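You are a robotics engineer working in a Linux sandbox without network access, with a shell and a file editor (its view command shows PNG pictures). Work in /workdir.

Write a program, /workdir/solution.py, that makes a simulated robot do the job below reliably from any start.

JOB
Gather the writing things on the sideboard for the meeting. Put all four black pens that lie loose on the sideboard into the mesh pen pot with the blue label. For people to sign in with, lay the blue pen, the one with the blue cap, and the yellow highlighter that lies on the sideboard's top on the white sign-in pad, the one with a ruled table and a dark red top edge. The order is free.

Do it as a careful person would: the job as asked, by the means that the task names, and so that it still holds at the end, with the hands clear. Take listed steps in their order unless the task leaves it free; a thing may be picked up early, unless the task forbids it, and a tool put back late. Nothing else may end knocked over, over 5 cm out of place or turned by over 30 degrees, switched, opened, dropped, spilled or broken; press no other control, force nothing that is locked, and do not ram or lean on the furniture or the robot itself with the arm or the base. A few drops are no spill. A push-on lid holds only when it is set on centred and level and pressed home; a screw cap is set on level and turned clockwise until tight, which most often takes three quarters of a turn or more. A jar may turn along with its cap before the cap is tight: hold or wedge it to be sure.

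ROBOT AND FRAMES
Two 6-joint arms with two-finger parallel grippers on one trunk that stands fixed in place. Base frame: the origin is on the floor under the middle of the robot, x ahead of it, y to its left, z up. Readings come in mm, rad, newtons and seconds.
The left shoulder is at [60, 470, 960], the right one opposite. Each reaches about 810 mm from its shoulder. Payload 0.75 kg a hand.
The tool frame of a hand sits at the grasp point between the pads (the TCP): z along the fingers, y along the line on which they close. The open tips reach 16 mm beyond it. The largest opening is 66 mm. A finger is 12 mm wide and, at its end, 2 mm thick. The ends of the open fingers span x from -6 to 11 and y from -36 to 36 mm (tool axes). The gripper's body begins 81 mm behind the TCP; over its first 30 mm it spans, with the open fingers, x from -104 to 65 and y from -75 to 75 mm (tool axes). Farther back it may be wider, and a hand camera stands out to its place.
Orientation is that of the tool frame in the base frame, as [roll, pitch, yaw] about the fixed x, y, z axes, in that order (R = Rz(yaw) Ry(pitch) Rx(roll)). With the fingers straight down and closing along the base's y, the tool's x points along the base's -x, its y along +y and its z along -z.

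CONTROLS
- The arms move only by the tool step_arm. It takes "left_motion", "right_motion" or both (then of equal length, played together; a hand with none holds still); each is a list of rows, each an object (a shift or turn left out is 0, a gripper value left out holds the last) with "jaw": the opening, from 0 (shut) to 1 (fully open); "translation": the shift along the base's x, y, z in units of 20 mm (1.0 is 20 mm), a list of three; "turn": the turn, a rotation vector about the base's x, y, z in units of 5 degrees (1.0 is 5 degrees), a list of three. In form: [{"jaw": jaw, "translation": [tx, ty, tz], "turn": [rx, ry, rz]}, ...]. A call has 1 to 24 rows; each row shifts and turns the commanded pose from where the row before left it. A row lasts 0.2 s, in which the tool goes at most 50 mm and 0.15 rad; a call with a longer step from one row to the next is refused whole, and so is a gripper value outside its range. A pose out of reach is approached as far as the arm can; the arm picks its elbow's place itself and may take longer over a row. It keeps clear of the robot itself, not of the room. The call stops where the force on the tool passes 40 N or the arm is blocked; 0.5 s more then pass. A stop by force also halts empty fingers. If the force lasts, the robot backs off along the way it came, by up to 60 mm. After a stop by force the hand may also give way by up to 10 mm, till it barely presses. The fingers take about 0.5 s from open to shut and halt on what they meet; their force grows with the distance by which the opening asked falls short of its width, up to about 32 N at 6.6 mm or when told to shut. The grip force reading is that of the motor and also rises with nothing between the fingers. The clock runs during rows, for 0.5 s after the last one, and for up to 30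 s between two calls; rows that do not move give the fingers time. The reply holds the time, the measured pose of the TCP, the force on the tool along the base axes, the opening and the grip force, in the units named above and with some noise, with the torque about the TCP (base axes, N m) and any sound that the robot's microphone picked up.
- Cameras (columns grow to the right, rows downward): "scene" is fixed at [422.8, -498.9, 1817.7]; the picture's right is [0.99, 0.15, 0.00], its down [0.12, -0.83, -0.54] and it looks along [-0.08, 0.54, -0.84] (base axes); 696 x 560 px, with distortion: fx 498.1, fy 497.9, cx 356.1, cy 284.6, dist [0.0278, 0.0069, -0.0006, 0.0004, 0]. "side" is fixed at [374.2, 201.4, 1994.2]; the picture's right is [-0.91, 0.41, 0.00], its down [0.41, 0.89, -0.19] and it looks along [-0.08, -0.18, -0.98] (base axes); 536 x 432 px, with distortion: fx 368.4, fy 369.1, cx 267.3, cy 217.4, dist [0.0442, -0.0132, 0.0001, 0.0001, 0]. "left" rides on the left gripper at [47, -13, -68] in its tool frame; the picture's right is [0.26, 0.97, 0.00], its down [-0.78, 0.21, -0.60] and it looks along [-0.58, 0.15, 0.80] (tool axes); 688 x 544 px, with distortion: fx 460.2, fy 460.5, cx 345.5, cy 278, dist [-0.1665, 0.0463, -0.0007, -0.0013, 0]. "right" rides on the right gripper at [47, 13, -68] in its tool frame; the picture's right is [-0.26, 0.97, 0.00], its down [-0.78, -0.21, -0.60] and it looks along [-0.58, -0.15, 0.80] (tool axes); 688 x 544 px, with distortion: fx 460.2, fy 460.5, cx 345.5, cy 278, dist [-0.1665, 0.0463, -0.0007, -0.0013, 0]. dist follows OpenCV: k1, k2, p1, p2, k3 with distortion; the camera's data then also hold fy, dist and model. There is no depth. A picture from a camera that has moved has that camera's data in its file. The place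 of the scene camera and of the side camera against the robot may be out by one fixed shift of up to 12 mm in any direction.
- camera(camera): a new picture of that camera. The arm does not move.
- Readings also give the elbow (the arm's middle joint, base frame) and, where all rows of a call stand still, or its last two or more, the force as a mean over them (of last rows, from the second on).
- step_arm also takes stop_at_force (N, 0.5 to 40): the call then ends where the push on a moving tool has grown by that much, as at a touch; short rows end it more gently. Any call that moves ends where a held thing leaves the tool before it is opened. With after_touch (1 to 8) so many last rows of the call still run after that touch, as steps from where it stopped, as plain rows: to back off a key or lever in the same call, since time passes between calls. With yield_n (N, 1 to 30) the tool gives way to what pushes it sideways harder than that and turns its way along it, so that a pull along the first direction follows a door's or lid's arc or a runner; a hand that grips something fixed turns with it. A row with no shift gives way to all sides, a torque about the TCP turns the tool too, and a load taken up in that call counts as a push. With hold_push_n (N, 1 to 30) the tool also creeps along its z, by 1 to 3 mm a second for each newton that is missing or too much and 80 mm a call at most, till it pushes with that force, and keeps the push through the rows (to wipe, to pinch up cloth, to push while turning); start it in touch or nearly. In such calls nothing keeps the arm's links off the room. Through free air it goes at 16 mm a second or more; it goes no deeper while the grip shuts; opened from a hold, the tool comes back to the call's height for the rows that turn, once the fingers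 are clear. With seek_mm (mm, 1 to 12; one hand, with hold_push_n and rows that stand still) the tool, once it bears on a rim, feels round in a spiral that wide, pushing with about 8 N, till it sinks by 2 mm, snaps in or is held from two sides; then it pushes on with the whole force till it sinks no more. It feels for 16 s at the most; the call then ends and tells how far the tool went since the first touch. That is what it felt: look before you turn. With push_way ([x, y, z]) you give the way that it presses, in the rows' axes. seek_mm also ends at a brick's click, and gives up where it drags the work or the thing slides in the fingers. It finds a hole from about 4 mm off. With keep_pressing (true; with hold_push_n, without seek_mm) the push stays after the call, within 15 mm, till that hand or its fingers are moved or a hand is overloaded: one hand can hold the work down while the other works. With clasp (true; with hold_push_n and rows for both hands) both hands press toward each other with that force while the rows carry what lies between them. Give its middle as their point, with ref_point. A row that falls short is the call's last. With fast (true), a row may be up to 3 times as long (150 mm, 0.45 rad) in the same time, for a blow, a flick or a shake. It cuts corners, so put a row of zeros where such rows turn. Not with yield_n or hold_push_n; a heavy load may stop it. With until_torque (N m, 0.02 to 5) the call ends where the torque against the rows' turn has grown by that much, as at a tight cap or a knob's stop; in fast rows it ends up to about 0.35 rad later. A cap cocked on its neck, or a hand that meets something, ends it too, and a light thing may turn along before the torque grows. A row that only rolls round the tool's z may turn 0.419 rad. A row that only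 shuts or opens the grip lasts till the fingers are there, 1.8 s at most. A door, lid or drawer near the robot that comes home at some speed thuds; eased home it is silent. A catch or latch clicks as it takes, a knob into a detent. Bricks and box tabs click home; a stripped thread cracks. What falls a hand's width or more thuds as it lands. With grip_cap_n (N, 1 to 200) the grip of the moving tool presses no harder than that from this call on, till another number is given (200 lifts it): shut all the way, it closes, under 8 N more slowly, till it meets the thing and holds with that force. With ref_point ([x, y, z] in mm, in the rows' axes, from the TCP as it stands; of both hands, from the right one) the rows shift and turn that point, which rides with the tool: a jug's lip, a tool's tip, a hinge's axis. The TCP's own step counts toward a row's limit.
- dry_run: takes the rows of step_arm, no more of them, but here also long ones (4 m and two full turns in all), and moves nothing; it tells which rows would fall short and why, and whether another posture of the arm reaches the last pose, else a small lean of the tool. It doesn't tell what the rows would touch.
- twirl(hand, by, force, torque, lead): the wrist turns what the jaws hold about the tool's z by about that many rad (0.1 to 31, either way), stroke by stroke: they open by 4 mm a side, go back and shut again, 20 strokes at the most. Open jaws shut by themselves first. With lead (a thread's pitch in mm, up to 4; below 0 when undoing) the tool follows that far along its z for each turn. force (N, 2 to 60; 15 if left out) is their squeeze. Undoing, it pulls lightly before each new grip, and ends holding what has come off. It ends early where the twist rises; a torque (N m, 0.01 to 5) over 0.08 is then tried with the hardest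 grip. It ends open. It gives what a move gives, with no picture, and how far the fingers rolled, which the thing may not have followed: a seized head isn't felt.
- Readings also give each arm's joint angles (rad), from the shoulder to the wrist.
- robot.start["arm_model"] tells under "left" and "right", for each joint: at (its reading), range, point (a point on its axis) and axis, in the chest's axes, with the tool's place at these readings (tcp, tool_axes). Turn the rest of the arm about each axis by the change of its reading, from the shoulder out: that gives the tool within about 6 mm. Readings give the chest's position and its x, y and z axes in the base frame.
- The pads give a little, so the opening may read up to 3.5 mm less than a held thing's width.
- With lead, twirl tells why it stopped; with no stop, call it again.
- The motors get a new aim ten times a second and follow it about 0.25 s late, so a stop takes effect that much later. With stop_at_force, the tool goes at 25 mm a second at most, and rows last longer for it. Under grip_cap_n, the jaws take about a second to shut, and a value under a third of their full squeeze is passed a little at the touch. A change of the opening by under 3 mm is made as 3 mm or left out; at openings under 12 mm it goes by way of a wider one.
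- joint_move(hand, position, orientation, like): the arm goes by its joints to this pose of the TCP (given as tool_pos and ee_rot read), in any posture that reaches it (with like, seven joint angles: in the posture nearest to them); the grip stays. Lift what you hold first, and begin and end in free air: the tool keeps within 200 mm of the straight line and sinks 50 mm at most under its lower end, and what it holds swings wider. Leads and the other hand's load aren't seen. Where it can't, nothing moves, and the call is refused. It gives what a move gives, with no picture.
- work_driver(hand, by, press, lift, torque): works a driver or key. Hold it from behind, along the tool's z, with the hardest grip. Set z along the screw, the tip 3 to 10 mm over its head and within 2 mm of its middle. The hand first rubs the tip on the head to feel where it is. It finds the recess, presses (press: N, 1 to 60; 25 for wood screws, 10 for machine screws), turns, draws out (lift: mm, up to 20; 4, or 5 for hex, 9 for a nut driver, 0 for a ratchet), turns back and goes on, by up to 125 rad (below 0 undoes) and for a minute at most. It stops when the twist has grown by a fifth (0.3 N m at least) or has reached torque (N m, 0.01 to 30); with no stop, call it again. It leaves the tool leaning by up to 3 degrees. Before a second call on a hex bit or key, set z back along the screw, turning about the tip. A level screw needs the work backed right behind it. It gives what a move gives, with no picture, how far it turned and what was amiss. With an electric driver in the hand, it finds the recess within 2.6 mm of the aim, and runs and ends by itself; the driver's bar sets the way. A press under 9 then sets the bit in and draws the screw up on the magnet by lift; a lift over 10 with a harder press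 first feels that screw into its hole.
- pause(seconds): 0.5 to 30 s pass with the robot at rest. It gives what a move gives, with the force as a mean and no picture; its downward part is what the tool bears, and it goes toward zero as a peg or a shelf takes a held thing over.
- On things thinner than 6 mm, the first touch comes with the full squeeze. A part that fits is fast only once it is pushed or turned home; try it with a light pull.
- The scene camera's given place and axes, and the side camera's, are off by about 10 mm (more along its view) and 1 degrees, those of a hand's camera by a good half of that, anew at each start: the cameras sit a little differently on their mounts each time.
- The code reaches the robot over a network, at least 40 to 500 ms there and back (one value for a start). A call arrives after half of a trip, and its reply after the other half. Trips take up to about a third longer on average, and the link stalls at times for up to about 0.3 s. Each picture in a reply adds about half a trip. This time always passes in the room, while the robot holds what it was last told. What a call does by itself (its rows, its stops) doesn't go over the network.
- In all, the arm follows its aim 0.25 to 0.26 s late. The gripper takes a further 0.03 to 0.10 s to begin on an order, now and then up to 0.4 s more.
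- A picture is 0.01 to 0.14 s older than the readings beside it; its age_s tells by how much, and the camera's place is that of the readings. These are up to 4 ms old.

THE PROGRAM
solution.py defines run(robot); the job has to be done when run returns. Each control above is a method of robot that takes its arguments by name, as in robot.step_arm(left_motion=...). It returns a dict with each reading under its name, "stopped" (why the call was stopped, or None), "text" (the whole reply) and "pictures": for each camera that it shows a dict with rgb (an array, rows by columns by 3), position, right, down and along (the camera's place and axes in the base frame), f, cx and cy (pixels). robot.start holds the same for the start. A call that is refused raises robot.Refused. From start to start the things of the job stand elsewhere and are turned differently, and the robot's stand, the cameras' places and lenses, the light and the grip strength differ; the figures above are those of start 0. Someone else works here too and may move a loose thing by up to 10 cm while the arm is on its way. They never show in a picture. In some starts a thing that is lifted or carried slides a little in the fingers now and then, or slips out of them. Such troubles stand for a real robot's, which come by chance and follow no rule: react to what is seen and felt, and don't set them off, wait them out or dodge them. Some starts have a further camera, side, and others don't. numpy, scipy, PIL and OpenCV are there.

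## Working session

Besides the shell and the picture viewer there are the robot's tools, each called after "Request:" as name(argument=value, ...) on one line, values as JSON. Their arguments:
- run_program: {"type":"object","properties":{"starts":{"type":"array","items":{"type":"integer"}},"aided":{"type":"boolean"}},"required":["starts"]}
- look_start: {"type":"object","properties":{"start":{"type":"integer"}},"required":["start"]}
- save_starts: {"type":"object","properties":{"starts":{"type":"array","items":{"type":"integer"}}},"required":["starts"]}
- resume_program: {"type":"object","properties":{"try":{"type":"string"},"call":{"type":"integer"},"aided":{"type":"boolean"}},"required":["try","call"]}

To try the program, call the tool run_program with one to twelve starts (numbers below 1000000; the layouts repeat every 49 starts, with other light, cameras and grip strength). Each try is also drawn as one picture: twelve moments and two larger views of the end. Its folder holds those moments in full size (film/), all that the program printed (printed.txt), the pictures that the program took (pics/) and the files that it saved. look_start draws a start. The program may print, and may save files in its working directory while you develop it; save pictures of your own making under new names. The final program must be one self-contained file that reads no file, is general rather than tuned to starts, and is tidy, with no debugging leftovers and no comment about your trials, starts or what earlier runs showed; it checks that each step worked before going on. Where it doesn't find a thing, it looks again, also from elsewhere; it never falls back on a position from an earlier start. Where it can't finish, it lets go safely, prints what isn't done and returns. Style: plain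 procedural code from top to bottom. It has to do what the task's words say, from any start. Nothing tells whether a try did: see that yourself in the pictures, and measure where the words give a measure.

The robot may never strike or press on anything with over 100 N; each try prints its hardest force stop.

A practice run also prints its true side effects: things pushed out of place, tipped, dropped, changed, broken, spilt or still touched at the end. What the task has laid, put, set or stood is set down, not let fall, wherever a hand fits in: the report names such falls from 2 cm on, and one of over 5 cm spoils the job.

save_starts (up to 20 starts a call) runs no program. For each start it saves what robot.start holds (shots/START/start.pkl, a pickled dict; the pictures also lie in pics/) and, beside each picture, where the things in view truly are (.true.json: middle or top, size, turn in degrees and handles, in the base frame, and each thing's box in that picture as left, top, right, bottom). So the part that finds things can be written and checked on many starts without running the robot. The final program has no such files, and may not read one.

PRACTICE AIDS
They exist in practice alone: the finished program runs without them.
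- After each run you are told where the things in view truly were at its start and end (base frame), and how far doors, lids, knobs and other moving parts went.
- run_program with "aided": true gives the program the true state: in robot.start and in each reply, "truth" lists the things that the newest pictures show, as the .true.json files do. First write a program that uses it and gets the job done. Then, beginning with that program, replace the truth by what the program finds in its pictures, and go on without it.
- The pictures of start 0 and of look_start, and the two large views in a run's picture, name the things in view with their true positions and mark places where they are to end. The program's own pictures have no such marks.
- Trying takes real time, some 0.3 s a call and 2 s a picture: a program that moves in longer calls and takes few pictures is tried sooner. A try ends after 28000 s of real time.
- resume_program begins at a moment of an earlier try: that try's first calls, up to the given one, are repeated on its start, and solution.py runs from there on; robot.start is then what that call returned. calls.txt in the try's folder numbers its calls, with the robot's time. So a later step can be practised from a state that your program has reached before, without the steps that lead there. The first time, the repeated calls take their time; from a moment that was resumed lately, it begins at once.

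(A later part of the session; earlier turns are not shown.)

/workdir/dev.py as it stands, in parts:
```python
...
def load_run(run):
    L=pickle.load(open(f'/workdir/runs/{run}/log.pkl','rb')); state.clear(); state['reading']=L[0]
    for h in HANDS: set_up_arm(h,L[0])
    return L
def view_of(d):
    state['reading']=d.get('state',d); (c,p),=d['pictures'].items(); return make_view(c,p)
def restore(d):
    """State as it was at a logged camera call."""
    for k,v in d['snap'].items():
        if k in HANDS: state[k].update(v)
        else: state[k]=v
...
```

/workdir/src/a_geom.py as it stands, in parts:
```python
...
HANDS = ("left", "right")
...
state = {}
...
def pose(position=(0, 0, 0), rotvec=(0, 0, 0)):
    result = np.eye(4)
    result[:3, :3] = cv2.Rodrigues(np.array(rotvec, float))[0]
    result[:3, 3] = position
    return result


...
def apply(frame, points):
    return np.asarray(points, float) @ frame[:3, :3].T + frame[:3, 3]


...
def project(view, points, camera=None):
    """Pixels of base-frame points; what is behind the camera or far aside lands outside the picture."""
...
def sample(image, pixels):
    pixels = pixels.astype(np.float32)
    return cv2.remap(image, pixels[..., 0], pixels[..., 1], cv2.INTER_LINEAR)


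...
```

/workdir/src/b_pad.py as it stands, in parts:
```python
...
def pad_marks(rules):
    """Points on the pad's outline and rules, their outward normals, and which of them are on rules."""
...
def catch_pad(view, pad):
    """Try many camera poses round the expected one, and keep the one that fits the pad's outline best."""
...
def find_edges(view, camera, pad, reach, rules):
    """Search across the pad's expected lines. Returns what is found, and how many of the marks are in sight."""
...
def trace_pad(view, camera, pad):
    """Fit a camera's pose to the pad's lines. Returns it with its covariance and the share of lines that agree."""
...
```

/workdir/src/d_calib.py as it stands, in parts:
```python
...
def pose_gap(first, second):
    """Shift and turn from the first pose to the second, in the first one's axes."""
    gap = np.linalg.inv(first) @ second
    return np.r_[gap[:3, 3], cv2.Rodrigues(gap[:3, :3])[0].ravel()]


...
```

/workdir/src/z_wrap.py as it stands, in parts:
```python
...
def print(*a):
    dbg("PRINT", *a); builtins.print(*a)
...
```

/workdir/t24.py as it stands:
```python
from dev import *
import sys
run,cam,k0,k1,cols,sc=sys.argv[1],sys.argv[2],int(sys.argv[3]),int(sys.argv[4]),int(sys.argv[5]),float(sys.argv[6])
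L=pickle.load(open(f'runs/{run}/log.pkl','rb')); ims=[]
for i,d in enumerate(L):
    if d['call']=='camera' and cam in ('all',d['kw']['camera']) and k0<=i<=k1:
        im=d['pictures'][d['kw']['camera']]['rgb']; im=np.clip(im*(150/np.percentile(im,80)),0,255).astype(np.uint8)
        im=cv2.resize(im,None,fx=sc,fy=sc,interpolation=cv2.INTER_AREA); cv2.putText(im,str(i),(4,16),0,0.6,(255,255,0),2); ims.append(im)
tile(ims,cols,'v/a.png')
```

```bash
cd /workdir; grep -n "blue-labelled" runs/012_start103/out.txt | cut -c1-200; n=$(grep -n "blue-labelled" runs/012_start103/out.txt | sed -n 2p | cut -d: -f1); sed -n "$((n-22)),$((n+14))p" runs/012_start103/out.txt | cut -c1-200; echo; n=$(grep -n "blue-labelled" runs/012_start1019/out.txt | sed -n 2p | cut -d: -f1); sed -n "$((n-14)),$((n+8))p" runs/012_start1019/out.txt | cut -c1-200; python t24.py 012_start59 all 0 60 7 0.32
```

```text
2:[0 t0]       TRUE gel pen [ -30 -205    5] y88 t90; blue-labelled  [-110 -291   49] y-47 t0; gel pen [ -41 -190    5] y90 t90; gel pen [ -61 -166    5] y90 t90; gel pen [ -47 -154    5] y91 t90; gel
188:[146 t257]       TRUE gel pen [ -89 -303   70] y20 t143; blue-labelled  [ -99 -292   49] y-49 t0; gel pen [ -84 -292   71] y40 t145; gel pen [-101 -291  107] y-121 t164
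[131 t234]    pots [(array([-110., -290.]), False), (array([ 144., -150.]), True)]
[131 t234]   notice right black 0.67 [ -45.9 -156.1    4.7] 0|black 0.49 [ -59.3 -168.     4.7] 1 known 4
[132 t236]    jaw right 15.100000000000001 15.0 0.1
[133 t237]    move right [ -93.2 -150.9   58.1] err [0.4 0.4 0.1] dq [-4 -2  0  9 -7 -5] F [0 3 7] open 15.0
[134 t238]    move right [ -93.2 -150.9   47.9] err [ 0.6  0.4 -1.4] dq [-2  3 -1  2 -5 -3] F [ 0 -1  5] open 15.0
[135 t240]    move right [ -93.2 -150.9   38.9] err [-0.3 -0.1 -0.3] dq [-2  0 -1  7  0 -8] F [2 1 8] open 15.0
[136 t241]    move right [ -93.2 -150.9   30.9] err [-0.4  0.3  0.4] dq [-1 -2  0  6 -1 -8] F [2 2 7] open 15.0
[137 t241]       TRUE gel pen [ -61 -177    5] y-91 t90
[137 t242]    move right [ -93.2 -150.9   16.4] err [0.1 0.9 2.2] dq [ 2 -4 -1 -1  1 -2] F [ 1  3 12] open 14.5
[138 t243]    jaw right 0 8.5 33.1
[139 t243]       TRUE gel pen [ -48 -153   29] y90 t89
[139 t245]    move right [ -93.3 -149.7   43. ] err [-1.  -1.2 -1.4] dq [-1 -1  6  1 -2 -3] F [  0   0 -11] open 8.5
[140 t245]       TRUE gel pen [ -48 -154  183] y90 t89
[140 t247]    move right [ -94.3 -150.9  197.3] err [ 0.1 -1.2 -1.3] dq [ 0 -1  6 -5 -2  8] F [  1   0 -11] open 8.5
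[141 t247]       TRUE gel pen [ -88 -270  245] y-136 t156
[142 t252]       TRUE gel pen [ -93 -292  258] y-122 t164
[142 t254]    move right [ -94.9 -297.2  306.3] err [0.4 0.  1.1] dq [-3  0 -2  5 -2 -4] F [ 6  2 -1] open 8.5
[143 t254]       TRUE gel pen [ -93 -293  198] y-122 t164
[143 t255]    move right [ -94.9 -297.2  247.3] err [ 0.3 -0.6 -0.4] dq [-5  1  0  6 -1 -7] F [13  1  9] open 8.5
[144 t255]    pots [(array([-110., -290.]), True), (array([ 144., -150.]), True)]
[145 t255]       TRUE gel pen [ -98 -291  146] y-122 t164
[145 t257]    move right [ -99.6 -296.   194.3] err [0.  0.4 0.4] dq [ 0  3 -6  4  8  1] F [13  2  8] open 8.5
[146 t257]       TRUE gel pen [ -89 -303   70] y20 t143; blue-labelled  [ -99 -292   49] y-49 t0; gel pen [ -84 -292   71] y40 t145; gel pen [-101 -291  107] y-121 t164
[146 t259]    move right [-103.1 -295.   154.3] err [ 0.7 -0.5  0.7] dq [-2  0 -2  1 -2 -2] F [0 0 7] open 8.5
[147 t259]       TRUE gel pen [ -83 -289   71] y47 t144; gel pen [-103 -290   87] y-121 t164
[147 t260]    move right [-104.8 -294.5  134.3] err [ 0.4 -0.4  0.3] dq [ -5  -1   1   9  -5 -10] F [ 0 -2  8] open 8.5
[148 t260]       TRUE gel pen [ -89 -294   72] y-122 t147
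[148 t261]    jaw right 30 30.5 0.1
[149 t263]    move right [-124.1 -295.4  187. ] err [ 0.2 -0.1 -0.9] dq [ 1  6 -6 -2 10  0] F [  2   0 -10] open 30.5
[149 t263] PLAN ('right', 'black 0.49 [ -59.3 -168.     4.7] 1', 'pot', 'black 0.49 [-103.5 -291.7   85.3] 165', 0.52, 17, array([  0.,  35., -13.]))
[151 t270]    move right [-151.8 -142.8  180.3] err [-0.1  0.  -0.7] dq [-3  1 -1  6  1 -7] F [ -9 -11  -8] open 66.0
[152 t270]       TRUE pink binding c [-109 -307 -159] y-94 t0
[152 t272]    move right [-151.8 -142.8   66.1] err [-0.2 -0.1 -0.6] dq [ 2  0  3 -5 -1  9] F [1 1 8] open 66.0
[153 t272]    pots [(array([-110., -290.]), False), (array([ 144., -150.]), True)]
[153 t272]   notice right black 0.81 [ -59.7 -177.8    4.7] 0 known 3
[154 t274]    jaw right 19.4 20.0 0.2
[155 t275]    move right [-152.3 -143.    79.1] err [-0.7 -0.6 -0.6] dq [0 1 0 1 4 2] F [ 3  3 -7] open 20.0

[137 t259]       TRUE pink binding c [-109 -307 -159] y-94 t0
[137 t260]    jaw right 0 8.8 21.6
[138 t260]       TRUE gel pen [ -47 -154   27] y89 t89
[138 t262]    move right [ -93.2 -152.1   41.3] err [-0.8 -2.2 -2.7] dq [  0   1   8 -10  -1  12] F [  0   0 -11] open 8.8
[139 t262]       TRUE gel pen [ -48 -154  183] y89 t89
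[139 t264]    move right [ -94.  -154.3  196.6] err [-0.9 -0.3 -0.2] dq [ 0 -1  0  2  4  2] F [  0   0 -10] open 8.8
[140 t264]       TRUE gel pen [ -86 -254  243] y-115 t151
[141 t270]       TRUE gel pen [ -94 -293  259] y-90 t164
[141 t272]    move right [ -94.2 -296.   306. ] err [ 0.1 -0.5  0.7] dq [-4  2 -6  8  6 -5] F [ 2  2 -6] open 8.8
[142 t272]       TRUE gel pen [ -94 -292  199] y-90 t164
[142 t274]    move right [ -94.2 -296.   247. ] err [-0.2  1.2 -0.3] dq [ 4  3 -3 -1  5  4] F [16  4  9] open 8.8
[143 t274]    pots [(array([-112., -296.]), True), (array([ 144., -148.]), True)]
[144 t274]       TRUE gel pen [ -98 -293  146] y-90 t164
[144 t276]    move right [ -99.1 -296.   194. ] err [ 0.5  0.2 -0.5] dq [ 0  2 -1  0 -1 -2] F [15  5  6] open 8.8
[145 t276]       TRUE gel pen [ -93 -318   76] y-64 t153; blue-labelled  [-110 -299   49] y-116 t0; gel pen [ -93 -296   70] y81 t144; gel pen [-102 -293  108] y-90 t164
[145 t278]    move right [-102.7 -296.   154. ] err [-0.1  0.5  0.3] dq [ -2  -1   0  10  -2 -10] F [0 2 7] open 8.8
[146 t278]       TRUE gel pen [-104 -294   88] y-90 t164
[146 t279]    move right [-104.5 -296.   134. ] err [-0.4 -0.1  0. ] dq [ -4  -3   3  12  -5 -15] F [2 1 8] open 8.8
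[147 t279]       TRUE gel pen [-102 -309   73] y-26 t148
[147 t280]    jaw right 30 29.6 0.0
[148 t282]    move right [-124.1 -296.3  186. ] err [ 0.1  0.5 -0.9] dq [ 3  6 -5 -2  9  6] F [  2   0 -11] open 29.6
[148 t282] PLAN ('right', 'black 0.77 [ -60.3 -166.4    4.7] 1', 'pot', 'black 0.77 [-105.5 -297.7   85.3] 165', 0.68, 24, array([  0.,  35., -13.]))
[150 t290]    move right [-151.9 -141.7  180.2] err [-0.5 -0.6  0.4] dq [-2 -3  1  4  1 -8] F [-10 -14  -9] open 65.6
```

View /workdir/v/a.png

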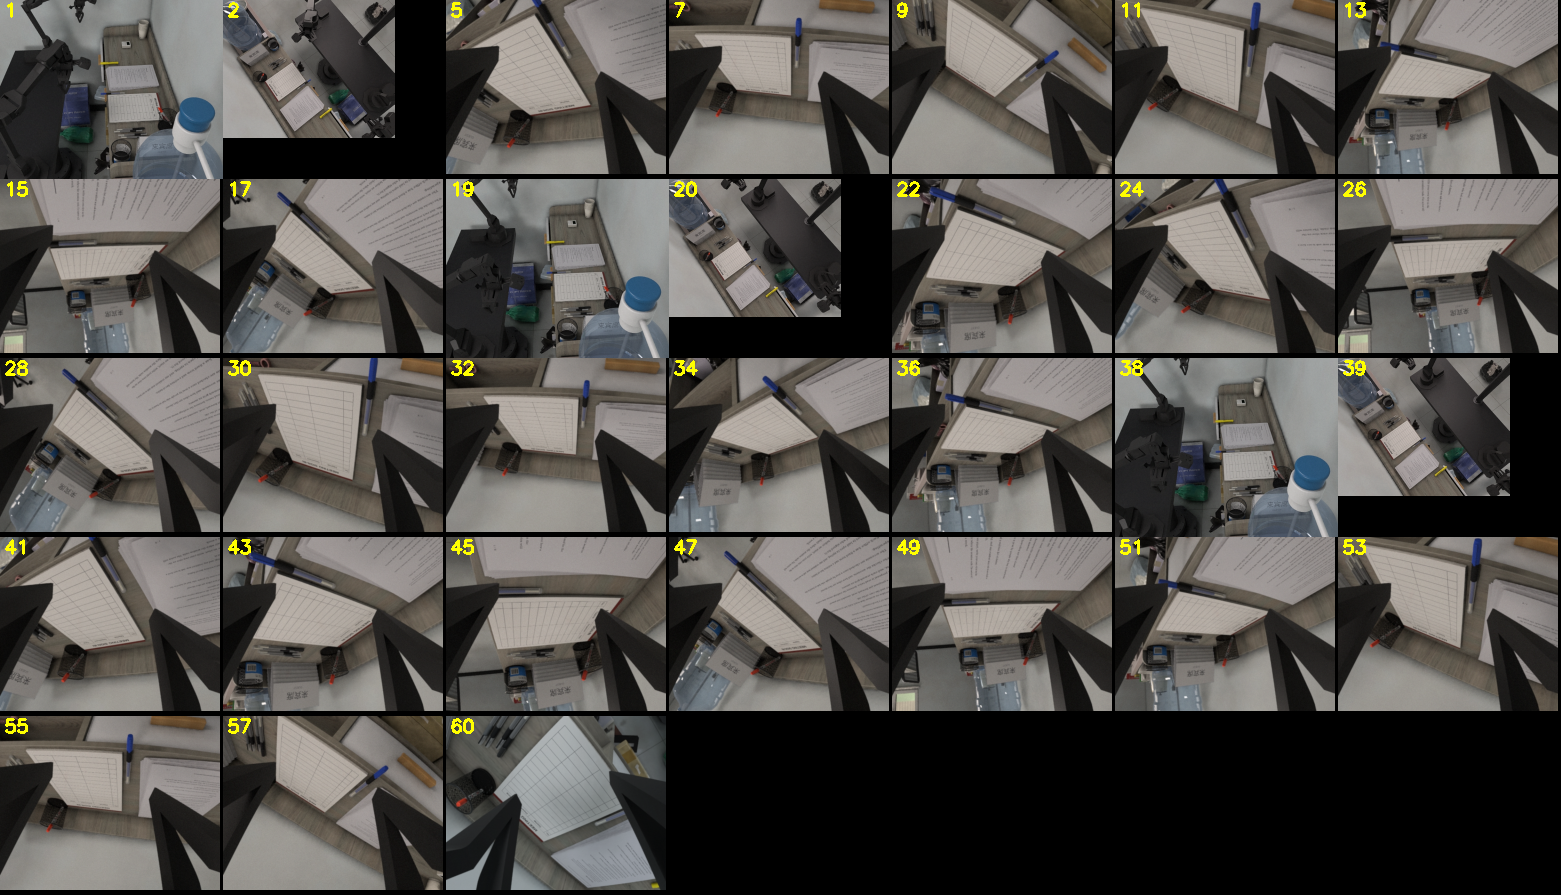

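```bash
cd /workdir && cat > t50.py <<'EOF'
from dev import *
for run in sys.argv[1:]:
    L=pickle.load(open(f'runs/{run}/log.pkl','rb')); out=[]; n=0
    for i,d in enumerate(L):
        if d['call']=='step_arm' and abs((d['kw'].get('right_motion') or [{}])[0].get('jaw',0)-30/66)<1e-6:
            T=L[i+1]['truth']; pot=[t for t in T if t['name']=='blue-labelled pen pot']
            if not pot: continue
            c=np.array(pot[0]['centre'])
            caps=[(np.array(t['centre'])-c) for t in T if t['name']=='pen cap' and np.linalg.norm(np.array(t['centre'])[:2]-c[:2])<45]
            pens=[(np.array(t['centre'])-c) for t in T if t['name']=='gel pen' and np.linalg.norm(np.array(t['centre'])[:2]-c[:2])<45]
            n+=1; print(run,n,'caps',[tuple(int(x) for x in p[:2]) for p in caps],'mid',[tuple(int(x) for x in p) for p in pens])
EOF
python t50.py 012_start0 012_start37 012_start103 012_start1019 012_start73; cat > t51.py <<'EOF'
from dev import *
L=load_run(sys.argv[1])
for i,d in enumerate(L[:int(sys.argv[2])]):
    if d['call']=='camera' and d['kw']['camera'] in HANDS:
        restore(d); v=view_of(d); c=catch_pad(v,state['pad']); cam,cov,sh=trace_pad(v,c,state['pad'])
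        loc=apply(np.linalg.inv(state['pad']),cam[:3,3]); e,n=find_edges(v,cam,state['pad'],2,True)
        print(i,v['hand'],round(sh,2),len(e[0]),n,loc.round(),'elev',round(np.degrees(np.arctan2(loc[2],np.hypot(*loc[:2])))),pose_gap(v['pose'],cam)*[1,1,1,57,57,57],np.sqrt(np.diag(cov))[:3])
EOF
python t51.py 012_start59 75
```

```text
012_start0 1 caps [(-2, 7)] mid [(25, 1, 28)]
012_start0 2 caps [(-6, -8), (-3, 8)] mid [(23, -9, 27), (25, 4, 28)]
012_start0 3 caps [(-14, 13), (-25, -7), (4, -24)] mid [(8, 12, 21), (-4, 30, 31), (12, -11, 21)]
012_start0 4 caps [(-14, 12), (-24, -12), (-26, -1), (7, -24)] mid [(15, 11, 22), (0, 30, 30), (12, -5, 21), (12, -15, 22)]
012_start37 1 caps [(-5, 10)] mid [(23, -4, 26)]
012_start37 2 caps [(-9, -20), (-19, 17)] mid [(19, -20, 28), (15, 1, 21)]
012_start37 3 caps [(-8, 0), (-15, -17), (-17, 20)] mid [(19, -4, 29), (17, -15, 25), (17, 8, 22)]
012_start37 4 caps [(-10, 0), (-26, 4), (-17, 20), (-16, -23)] mid [(-6, -25, 28), (16, -17, 24), (17, 9, 22), (8, 4, 24)]
012_start103 1 caps [(-23, 8)] mid [(10, -8, 21)]
012_start103 2 caps [(-25, -3), (-23, 10)] mid [(11, -10, 21), (13, 1, 21)]
012_start103 3 caps [(-23, 9), (-26, -5), (-16, 19)] mid [(10, -13, 21), (17, 5, 22), (10, -2, 23)]
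012_start103 4 caps [(-7, 8), (-21, 7), (-26, -4), (-15, 20)] mid [(9, -14, 21), (18, 8, 22), (10, 0, 24), (22, -4, 26)]
012_start1019 1 caps [(-20, 11)] mid [(9, -11, 21)]
012_start1019 2 caps [(-11, -13), (-19, 15)] mid [(17, -20, 27), (13, -3, 21)]
012_start1019 3 caps [(-11, -12), (-25, -4), (-13, 22)] mid [(17, -19, 27), (18, 3, 22), (8, -10, 24)]
012_start1019 4 caps [(-12, -14), (-24, 6), (-25, -6), (-12, 22)] mid [(13, -23, 28), (18, 4, 22), (9, -1, 24), (8, -12, 24)]
012_start73 1 caps [(-24, 1)] mid [(12, -8, 21)]
012_start73 2 caps [(-5, -9), (-23, 5)] mid [(23, -11, 27), (13, 1, 21)]
012_start73 3 caps [(-5, -15), (-21, 15), (-23, -8)] mid [(21, -17, 28), (14, -7, 21), (15, 9, 22)]
012_start73 4 caps [(-5, -15), (-26, 5), (-23, -8), (-19, 18)] mid [(21, -17, 28), (14, -7, 21), (9, 2, 23), (16, 11, 22)]
5 left 0.86 481 496 [-221.  197.  207.] elev 35 [ 24.08  -9.95 -10.48   0.38   4.21  -2.37] [0.52 0.76 0.69]
7 left 0.57 322 528 [-349.  128.  202.] elev 29 [ 7.09  5.69  0.01  0.53 -0.76 -0.53] [0.68 0.67 0.55]
9 left 0.59 354 568 [-355.   39.  205.] elev 30 [ 5.82  7.01 -3.06  1.16 -0.33 -0.65] [0.69 0.47 0.37]
11 left 0.91 523 558 [-280.  160.  167.] elev 27 [ 3.12  0.65 -4.63  0.71 -0.54 -0.13] [0.47 0.39 0.34]
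13 left 0.75 418 548 [-233.  331.  177.] elev 24 [-1.93  4.4   3.4   0.3   0.2   0.21] [0.93 0.81 0.91]
15 left 0.73 426 565 [-94. 395. 178.] elev 24 [-1.25  8.1   4.7   0.48 -0.32  0.31] [0.7  0.69 0.54]
17 left 0.85 469 546 [-116.  373.  205.] elev 28 [-4.96  2.74  1.98  0.67 -0.07  0.47] [0.75 0.72 0.54]
22 left 0.92 484 514 [-205.  231.  187.] elev 31 [-12.62  -3.39 -10.79   1.44   3.7   -2.03] [0.53 0.55 0.49]
24 left 0.81 508 553 [-214.  240.  166.] elev 27 [ 4.09 -2.96  1.54  0.58  0.08 -0.22] [0.52 0.64 0.7 ]
26 left 0.78 442 556 [-97. 375. 176.] elev 25 [-0.54  3.73  0.49  0.16  0.3   0.24] [0.66 0.59 0.46]
28 left 0.89 510 569 [-119.  352.  205.] elev 29 [-1.97  1.66  0.01  0.14  0.12  0.08] [0.62 0.62 0.43]
30 left 0.87 548 604 [-250.  148.  209.] elev 36 [ 2.35 -2.43 -0.53  0.39 -0.14  0.05] [0.46 0.43 0.34]
32 left 0.56 375 618 [-358.  116.  204.] elev 28 [ 2.17  4.39  5.26  0.56 -0.31 -0.25] [0.64 0.67 0.54]
34 left 0.56 352 588 [-333.  205.  173.] elev 24 [ 6.34 -0.33  8.03  0.04 -0.66 -0.52] [0.84 1.02 0.99]
36 left 0.73 447 598 [-240.  315.  178.] elev 24 [-0.64  1.58 -0.97  0.19  0.12  0.08] [0.8  0.74 0.7 ]
41 left 0.86 494 501 [-219.  197.  208.] elev 35 [ 24.04  -9.81 -10.68   0.36   4.23  -2.38] [0.52 0.77 0.67]
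43 left 0.92 462 495 [-199.  246.  189.] elev 31 [-1.07  4.96 -0.02  0.    0.04  0.2 ] [0.59 0.6  0.58]
45 left 0.87 486 548 [-99. 302. 189.] elev 31 [ 1.82  2.92  1.72  0.41 -0.05 -0.03] [0.5  0.48 0.35]
47 left 0.86 513 592 [-116.  373.  202.] elev 27 [-0.84  5.3  -0.54  0.75  0.21 -0.08] [0.67 0.66 0.45]
49 left 0.75 449 586 [-95. 397. 177.] elev 23 [ 0.68  1.9  -0.31  0.22  0.    0.02] [0.71 0.63 0.5 ]
51 left 0.73 437 585 [-235.  333.  176.] elev 23 [-1.31 -0.24  0.26  0.15  0.19  0.08] [0.88 0.77 0.81]
53 left 0.89 543 591 [-278.  162.  166.] elev 27 [ 1.03 -2.23 -0.74 -0.12  0.06  0.08] [0.43 0.39 0.35]
55 left 0.55 341 572 [-349.  128.  201.] elev 28 [ 2.64  3.83  5.39  0.54 -0.23 -0.26] [0.66 0.72 0.58]
57 left 0.57 363 602 [-356.   40.  206.] elev 30 [-2.59  3.26  4.21  0.44  0.36  0.07] [0.64 0.46 0.38]
60 right 0.96 538 540 [-215.  -64.  265.] elev 50 [14.11 19.58 -1.31  3.66 -0.53 -2.24] [0.51 0.56 0.21]
62 right 0.94 561 570 [-205. -174.  307.] elev 49 [-0.02 -4.67  2.91 -0.13 -0.01 -0.69] [0.73 0.83 0.43]
64 right 0.92 566 576 [-240.   31.  249.] elev 46 [ 4.29 -4.6  -2.45  0.11 -0.22 -0.14] [0.49 0.45 0.23]
66 right 0.84 500 565 [-292.  126.  164.] elev 27 [ 0.03 -0.58 -0.56  0.01  0.05 -0.03] [0.42 0.38 0.28]
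68 right 0.52 326 600 [-361.   -3.  203.] elev 29 [-1.48  5.4   5.82  0.69  0.2  -0.01] [0.69 0.4  0.35]
70 right 0.91 504 552 [-303.  -54.  167.] elev 28 [-0.63 -0.72 -0.26  0.03  0.13 -0.07] [0.39 0.25 0.26]
72 right 0.91 470 512 [-216.  -48.  163.] elev 36 [-0.08  0.55 -0.41 -0.05  0.04 -0.06] [0.29 0.18 0.14]
74 right 0.89 502 561 [-183. -232.  281.] elev 43 [-0.31 -0.11  0.81 -0.09 -0.02 -0.08] [0.71 0.66 0.35]
```

```bash
cd /workdir && cat > t52.py <<'EOF'
from dev import *
bins=np.array([0,0.3,0.4,0.5,0.6,0.7,0.8,1.0,1.3,9])
print(bins)
for run in sys.argv[1:]:
  L=load_run(run); restore(L[-1]); pad=L[5]['snap']['pad'] if 'snap' in L[5] else state['pad']; pad=state['top']@pose((0,0,8))
  for hand in HANDS:
    S=[];F=[]
    for i,d in enumerate(L[:76]):
      if d['call']=='camera' and d['kw']['camera']==hand and d['snap'][hand]['tips'] is None:
        v=view_of(d); cam,cov,sh=trace_pad(v,v['pose'],pad)
        pts,nor,rule=pad_marks(True); P=apply(pad,pts); px=project(v,P,cam)
        al=project(v,apply(pad,pts+np.cross((0,0,1),nor)),cam)-px; al/=np.linalg.norm(al,axis=1,keepdims=True)
        sc=abs(((project(v,apply(pad,pts+nor),cam)-px)*al[:,::-1]*(1,-1)).sum(1))
        (p,q,a),n=find_edges(v,cam,pad,2,True); good=abs(((project(v,p,cam)-q)*a).sum(1))<0.8
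        key=set(map(tuple,np.c_[p[good].round(2),a[good].round(1)][:,:3])); f=np.array([tuple(x) in key for x in P.round(2)])
        ok=(sample(cv2.erode(v['free'],np.ones((9,9))),px[None])[0]>0.99)&rule[:,0]
        S+=list(sc[ok]);F+=list(f[ok])
    S=np.array(S);F=np.array(F); print(run,hand,np.array([F[(S>=a)&(S<b)].mean() if ((S>=a)&(S<b)).any() else np.nan for a,b in zip(bins,bins[1:])]),np.histogram(S,bins)[0])
EOF
python t52.py 012_start59 012_start0 012_start103 011_start9 010_start4 010_start1 2>&1 | grep -v Warn
```

```text
[0.  0.3 0.4 0.5 0.6 0.7 0.8 1.  1.3 9. ]
012_start59 left [0.   0.08 0.31 0.54 0.74 0.87 0.87 0.96 0.99] [  34  750 1134 1178 1387 1280 2258 2255  873]
012_start59 right [ nan 0.   0.28 0.62 0.77 0.84 0.93 0.98 1.  ] [   0   74  190  142  275  339  731 1077  840]
012_start0 left [ nan 0.48 0.77 0.77 0.84 0.91 0.9  0.98 1.  ] [  0 113 237 269 276 223 648 822 619]
012_start0 right [0.08 0.65 0.94 1.   0.99 1.   1.   1.   1.  ] [ 38 127 124 202 295 280 651 699 768]
012_start103 left [ nan 0.11 0.43 0.69 0.92 0.96 1.   1.   1.  ] [  0 192 358 317 318 431 820 717 183]
012_start103 right [0.26 0.75 1.   0.99 1.   1.   1.   1.   1.  ] [ 19 118 152 151 214 333 700 847 669]
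011_start9 left [ nan 0.57 0.86 0.95 0.99 1.   1.   1.   1.  ] [  0 204 332 271 338 358 746 711 342]
011_start9 right [ nan 0.57 0.95 1.   0.99 0.98 1.   1.   1.  ] [  0 145 243 165 243 198 601 931 694]
010_start4 left [ nan 0.77 0.97 0.99 0.99 1.   1.   1.   1.  ] [  0 148 290 345 393 379 689 644 317]
010_start4 right [ nan 0.48 0.74 0.82 0.89 0.92 0.94 0.99 1.  ] [  0 143 236 235 330 313 631 746 572]
010_start1 left [ nan 0.23 0.57 0.81 0.92 0.99 1.   1.   1.  ] [  0 145 297 353 298 318 855 806 267]
010_start1 right [0.   0.3  0.93 0.99 0.95 0.99 0.99 1.   1.  ] [ 19 153 185 152 263 307 703 798 691]
```

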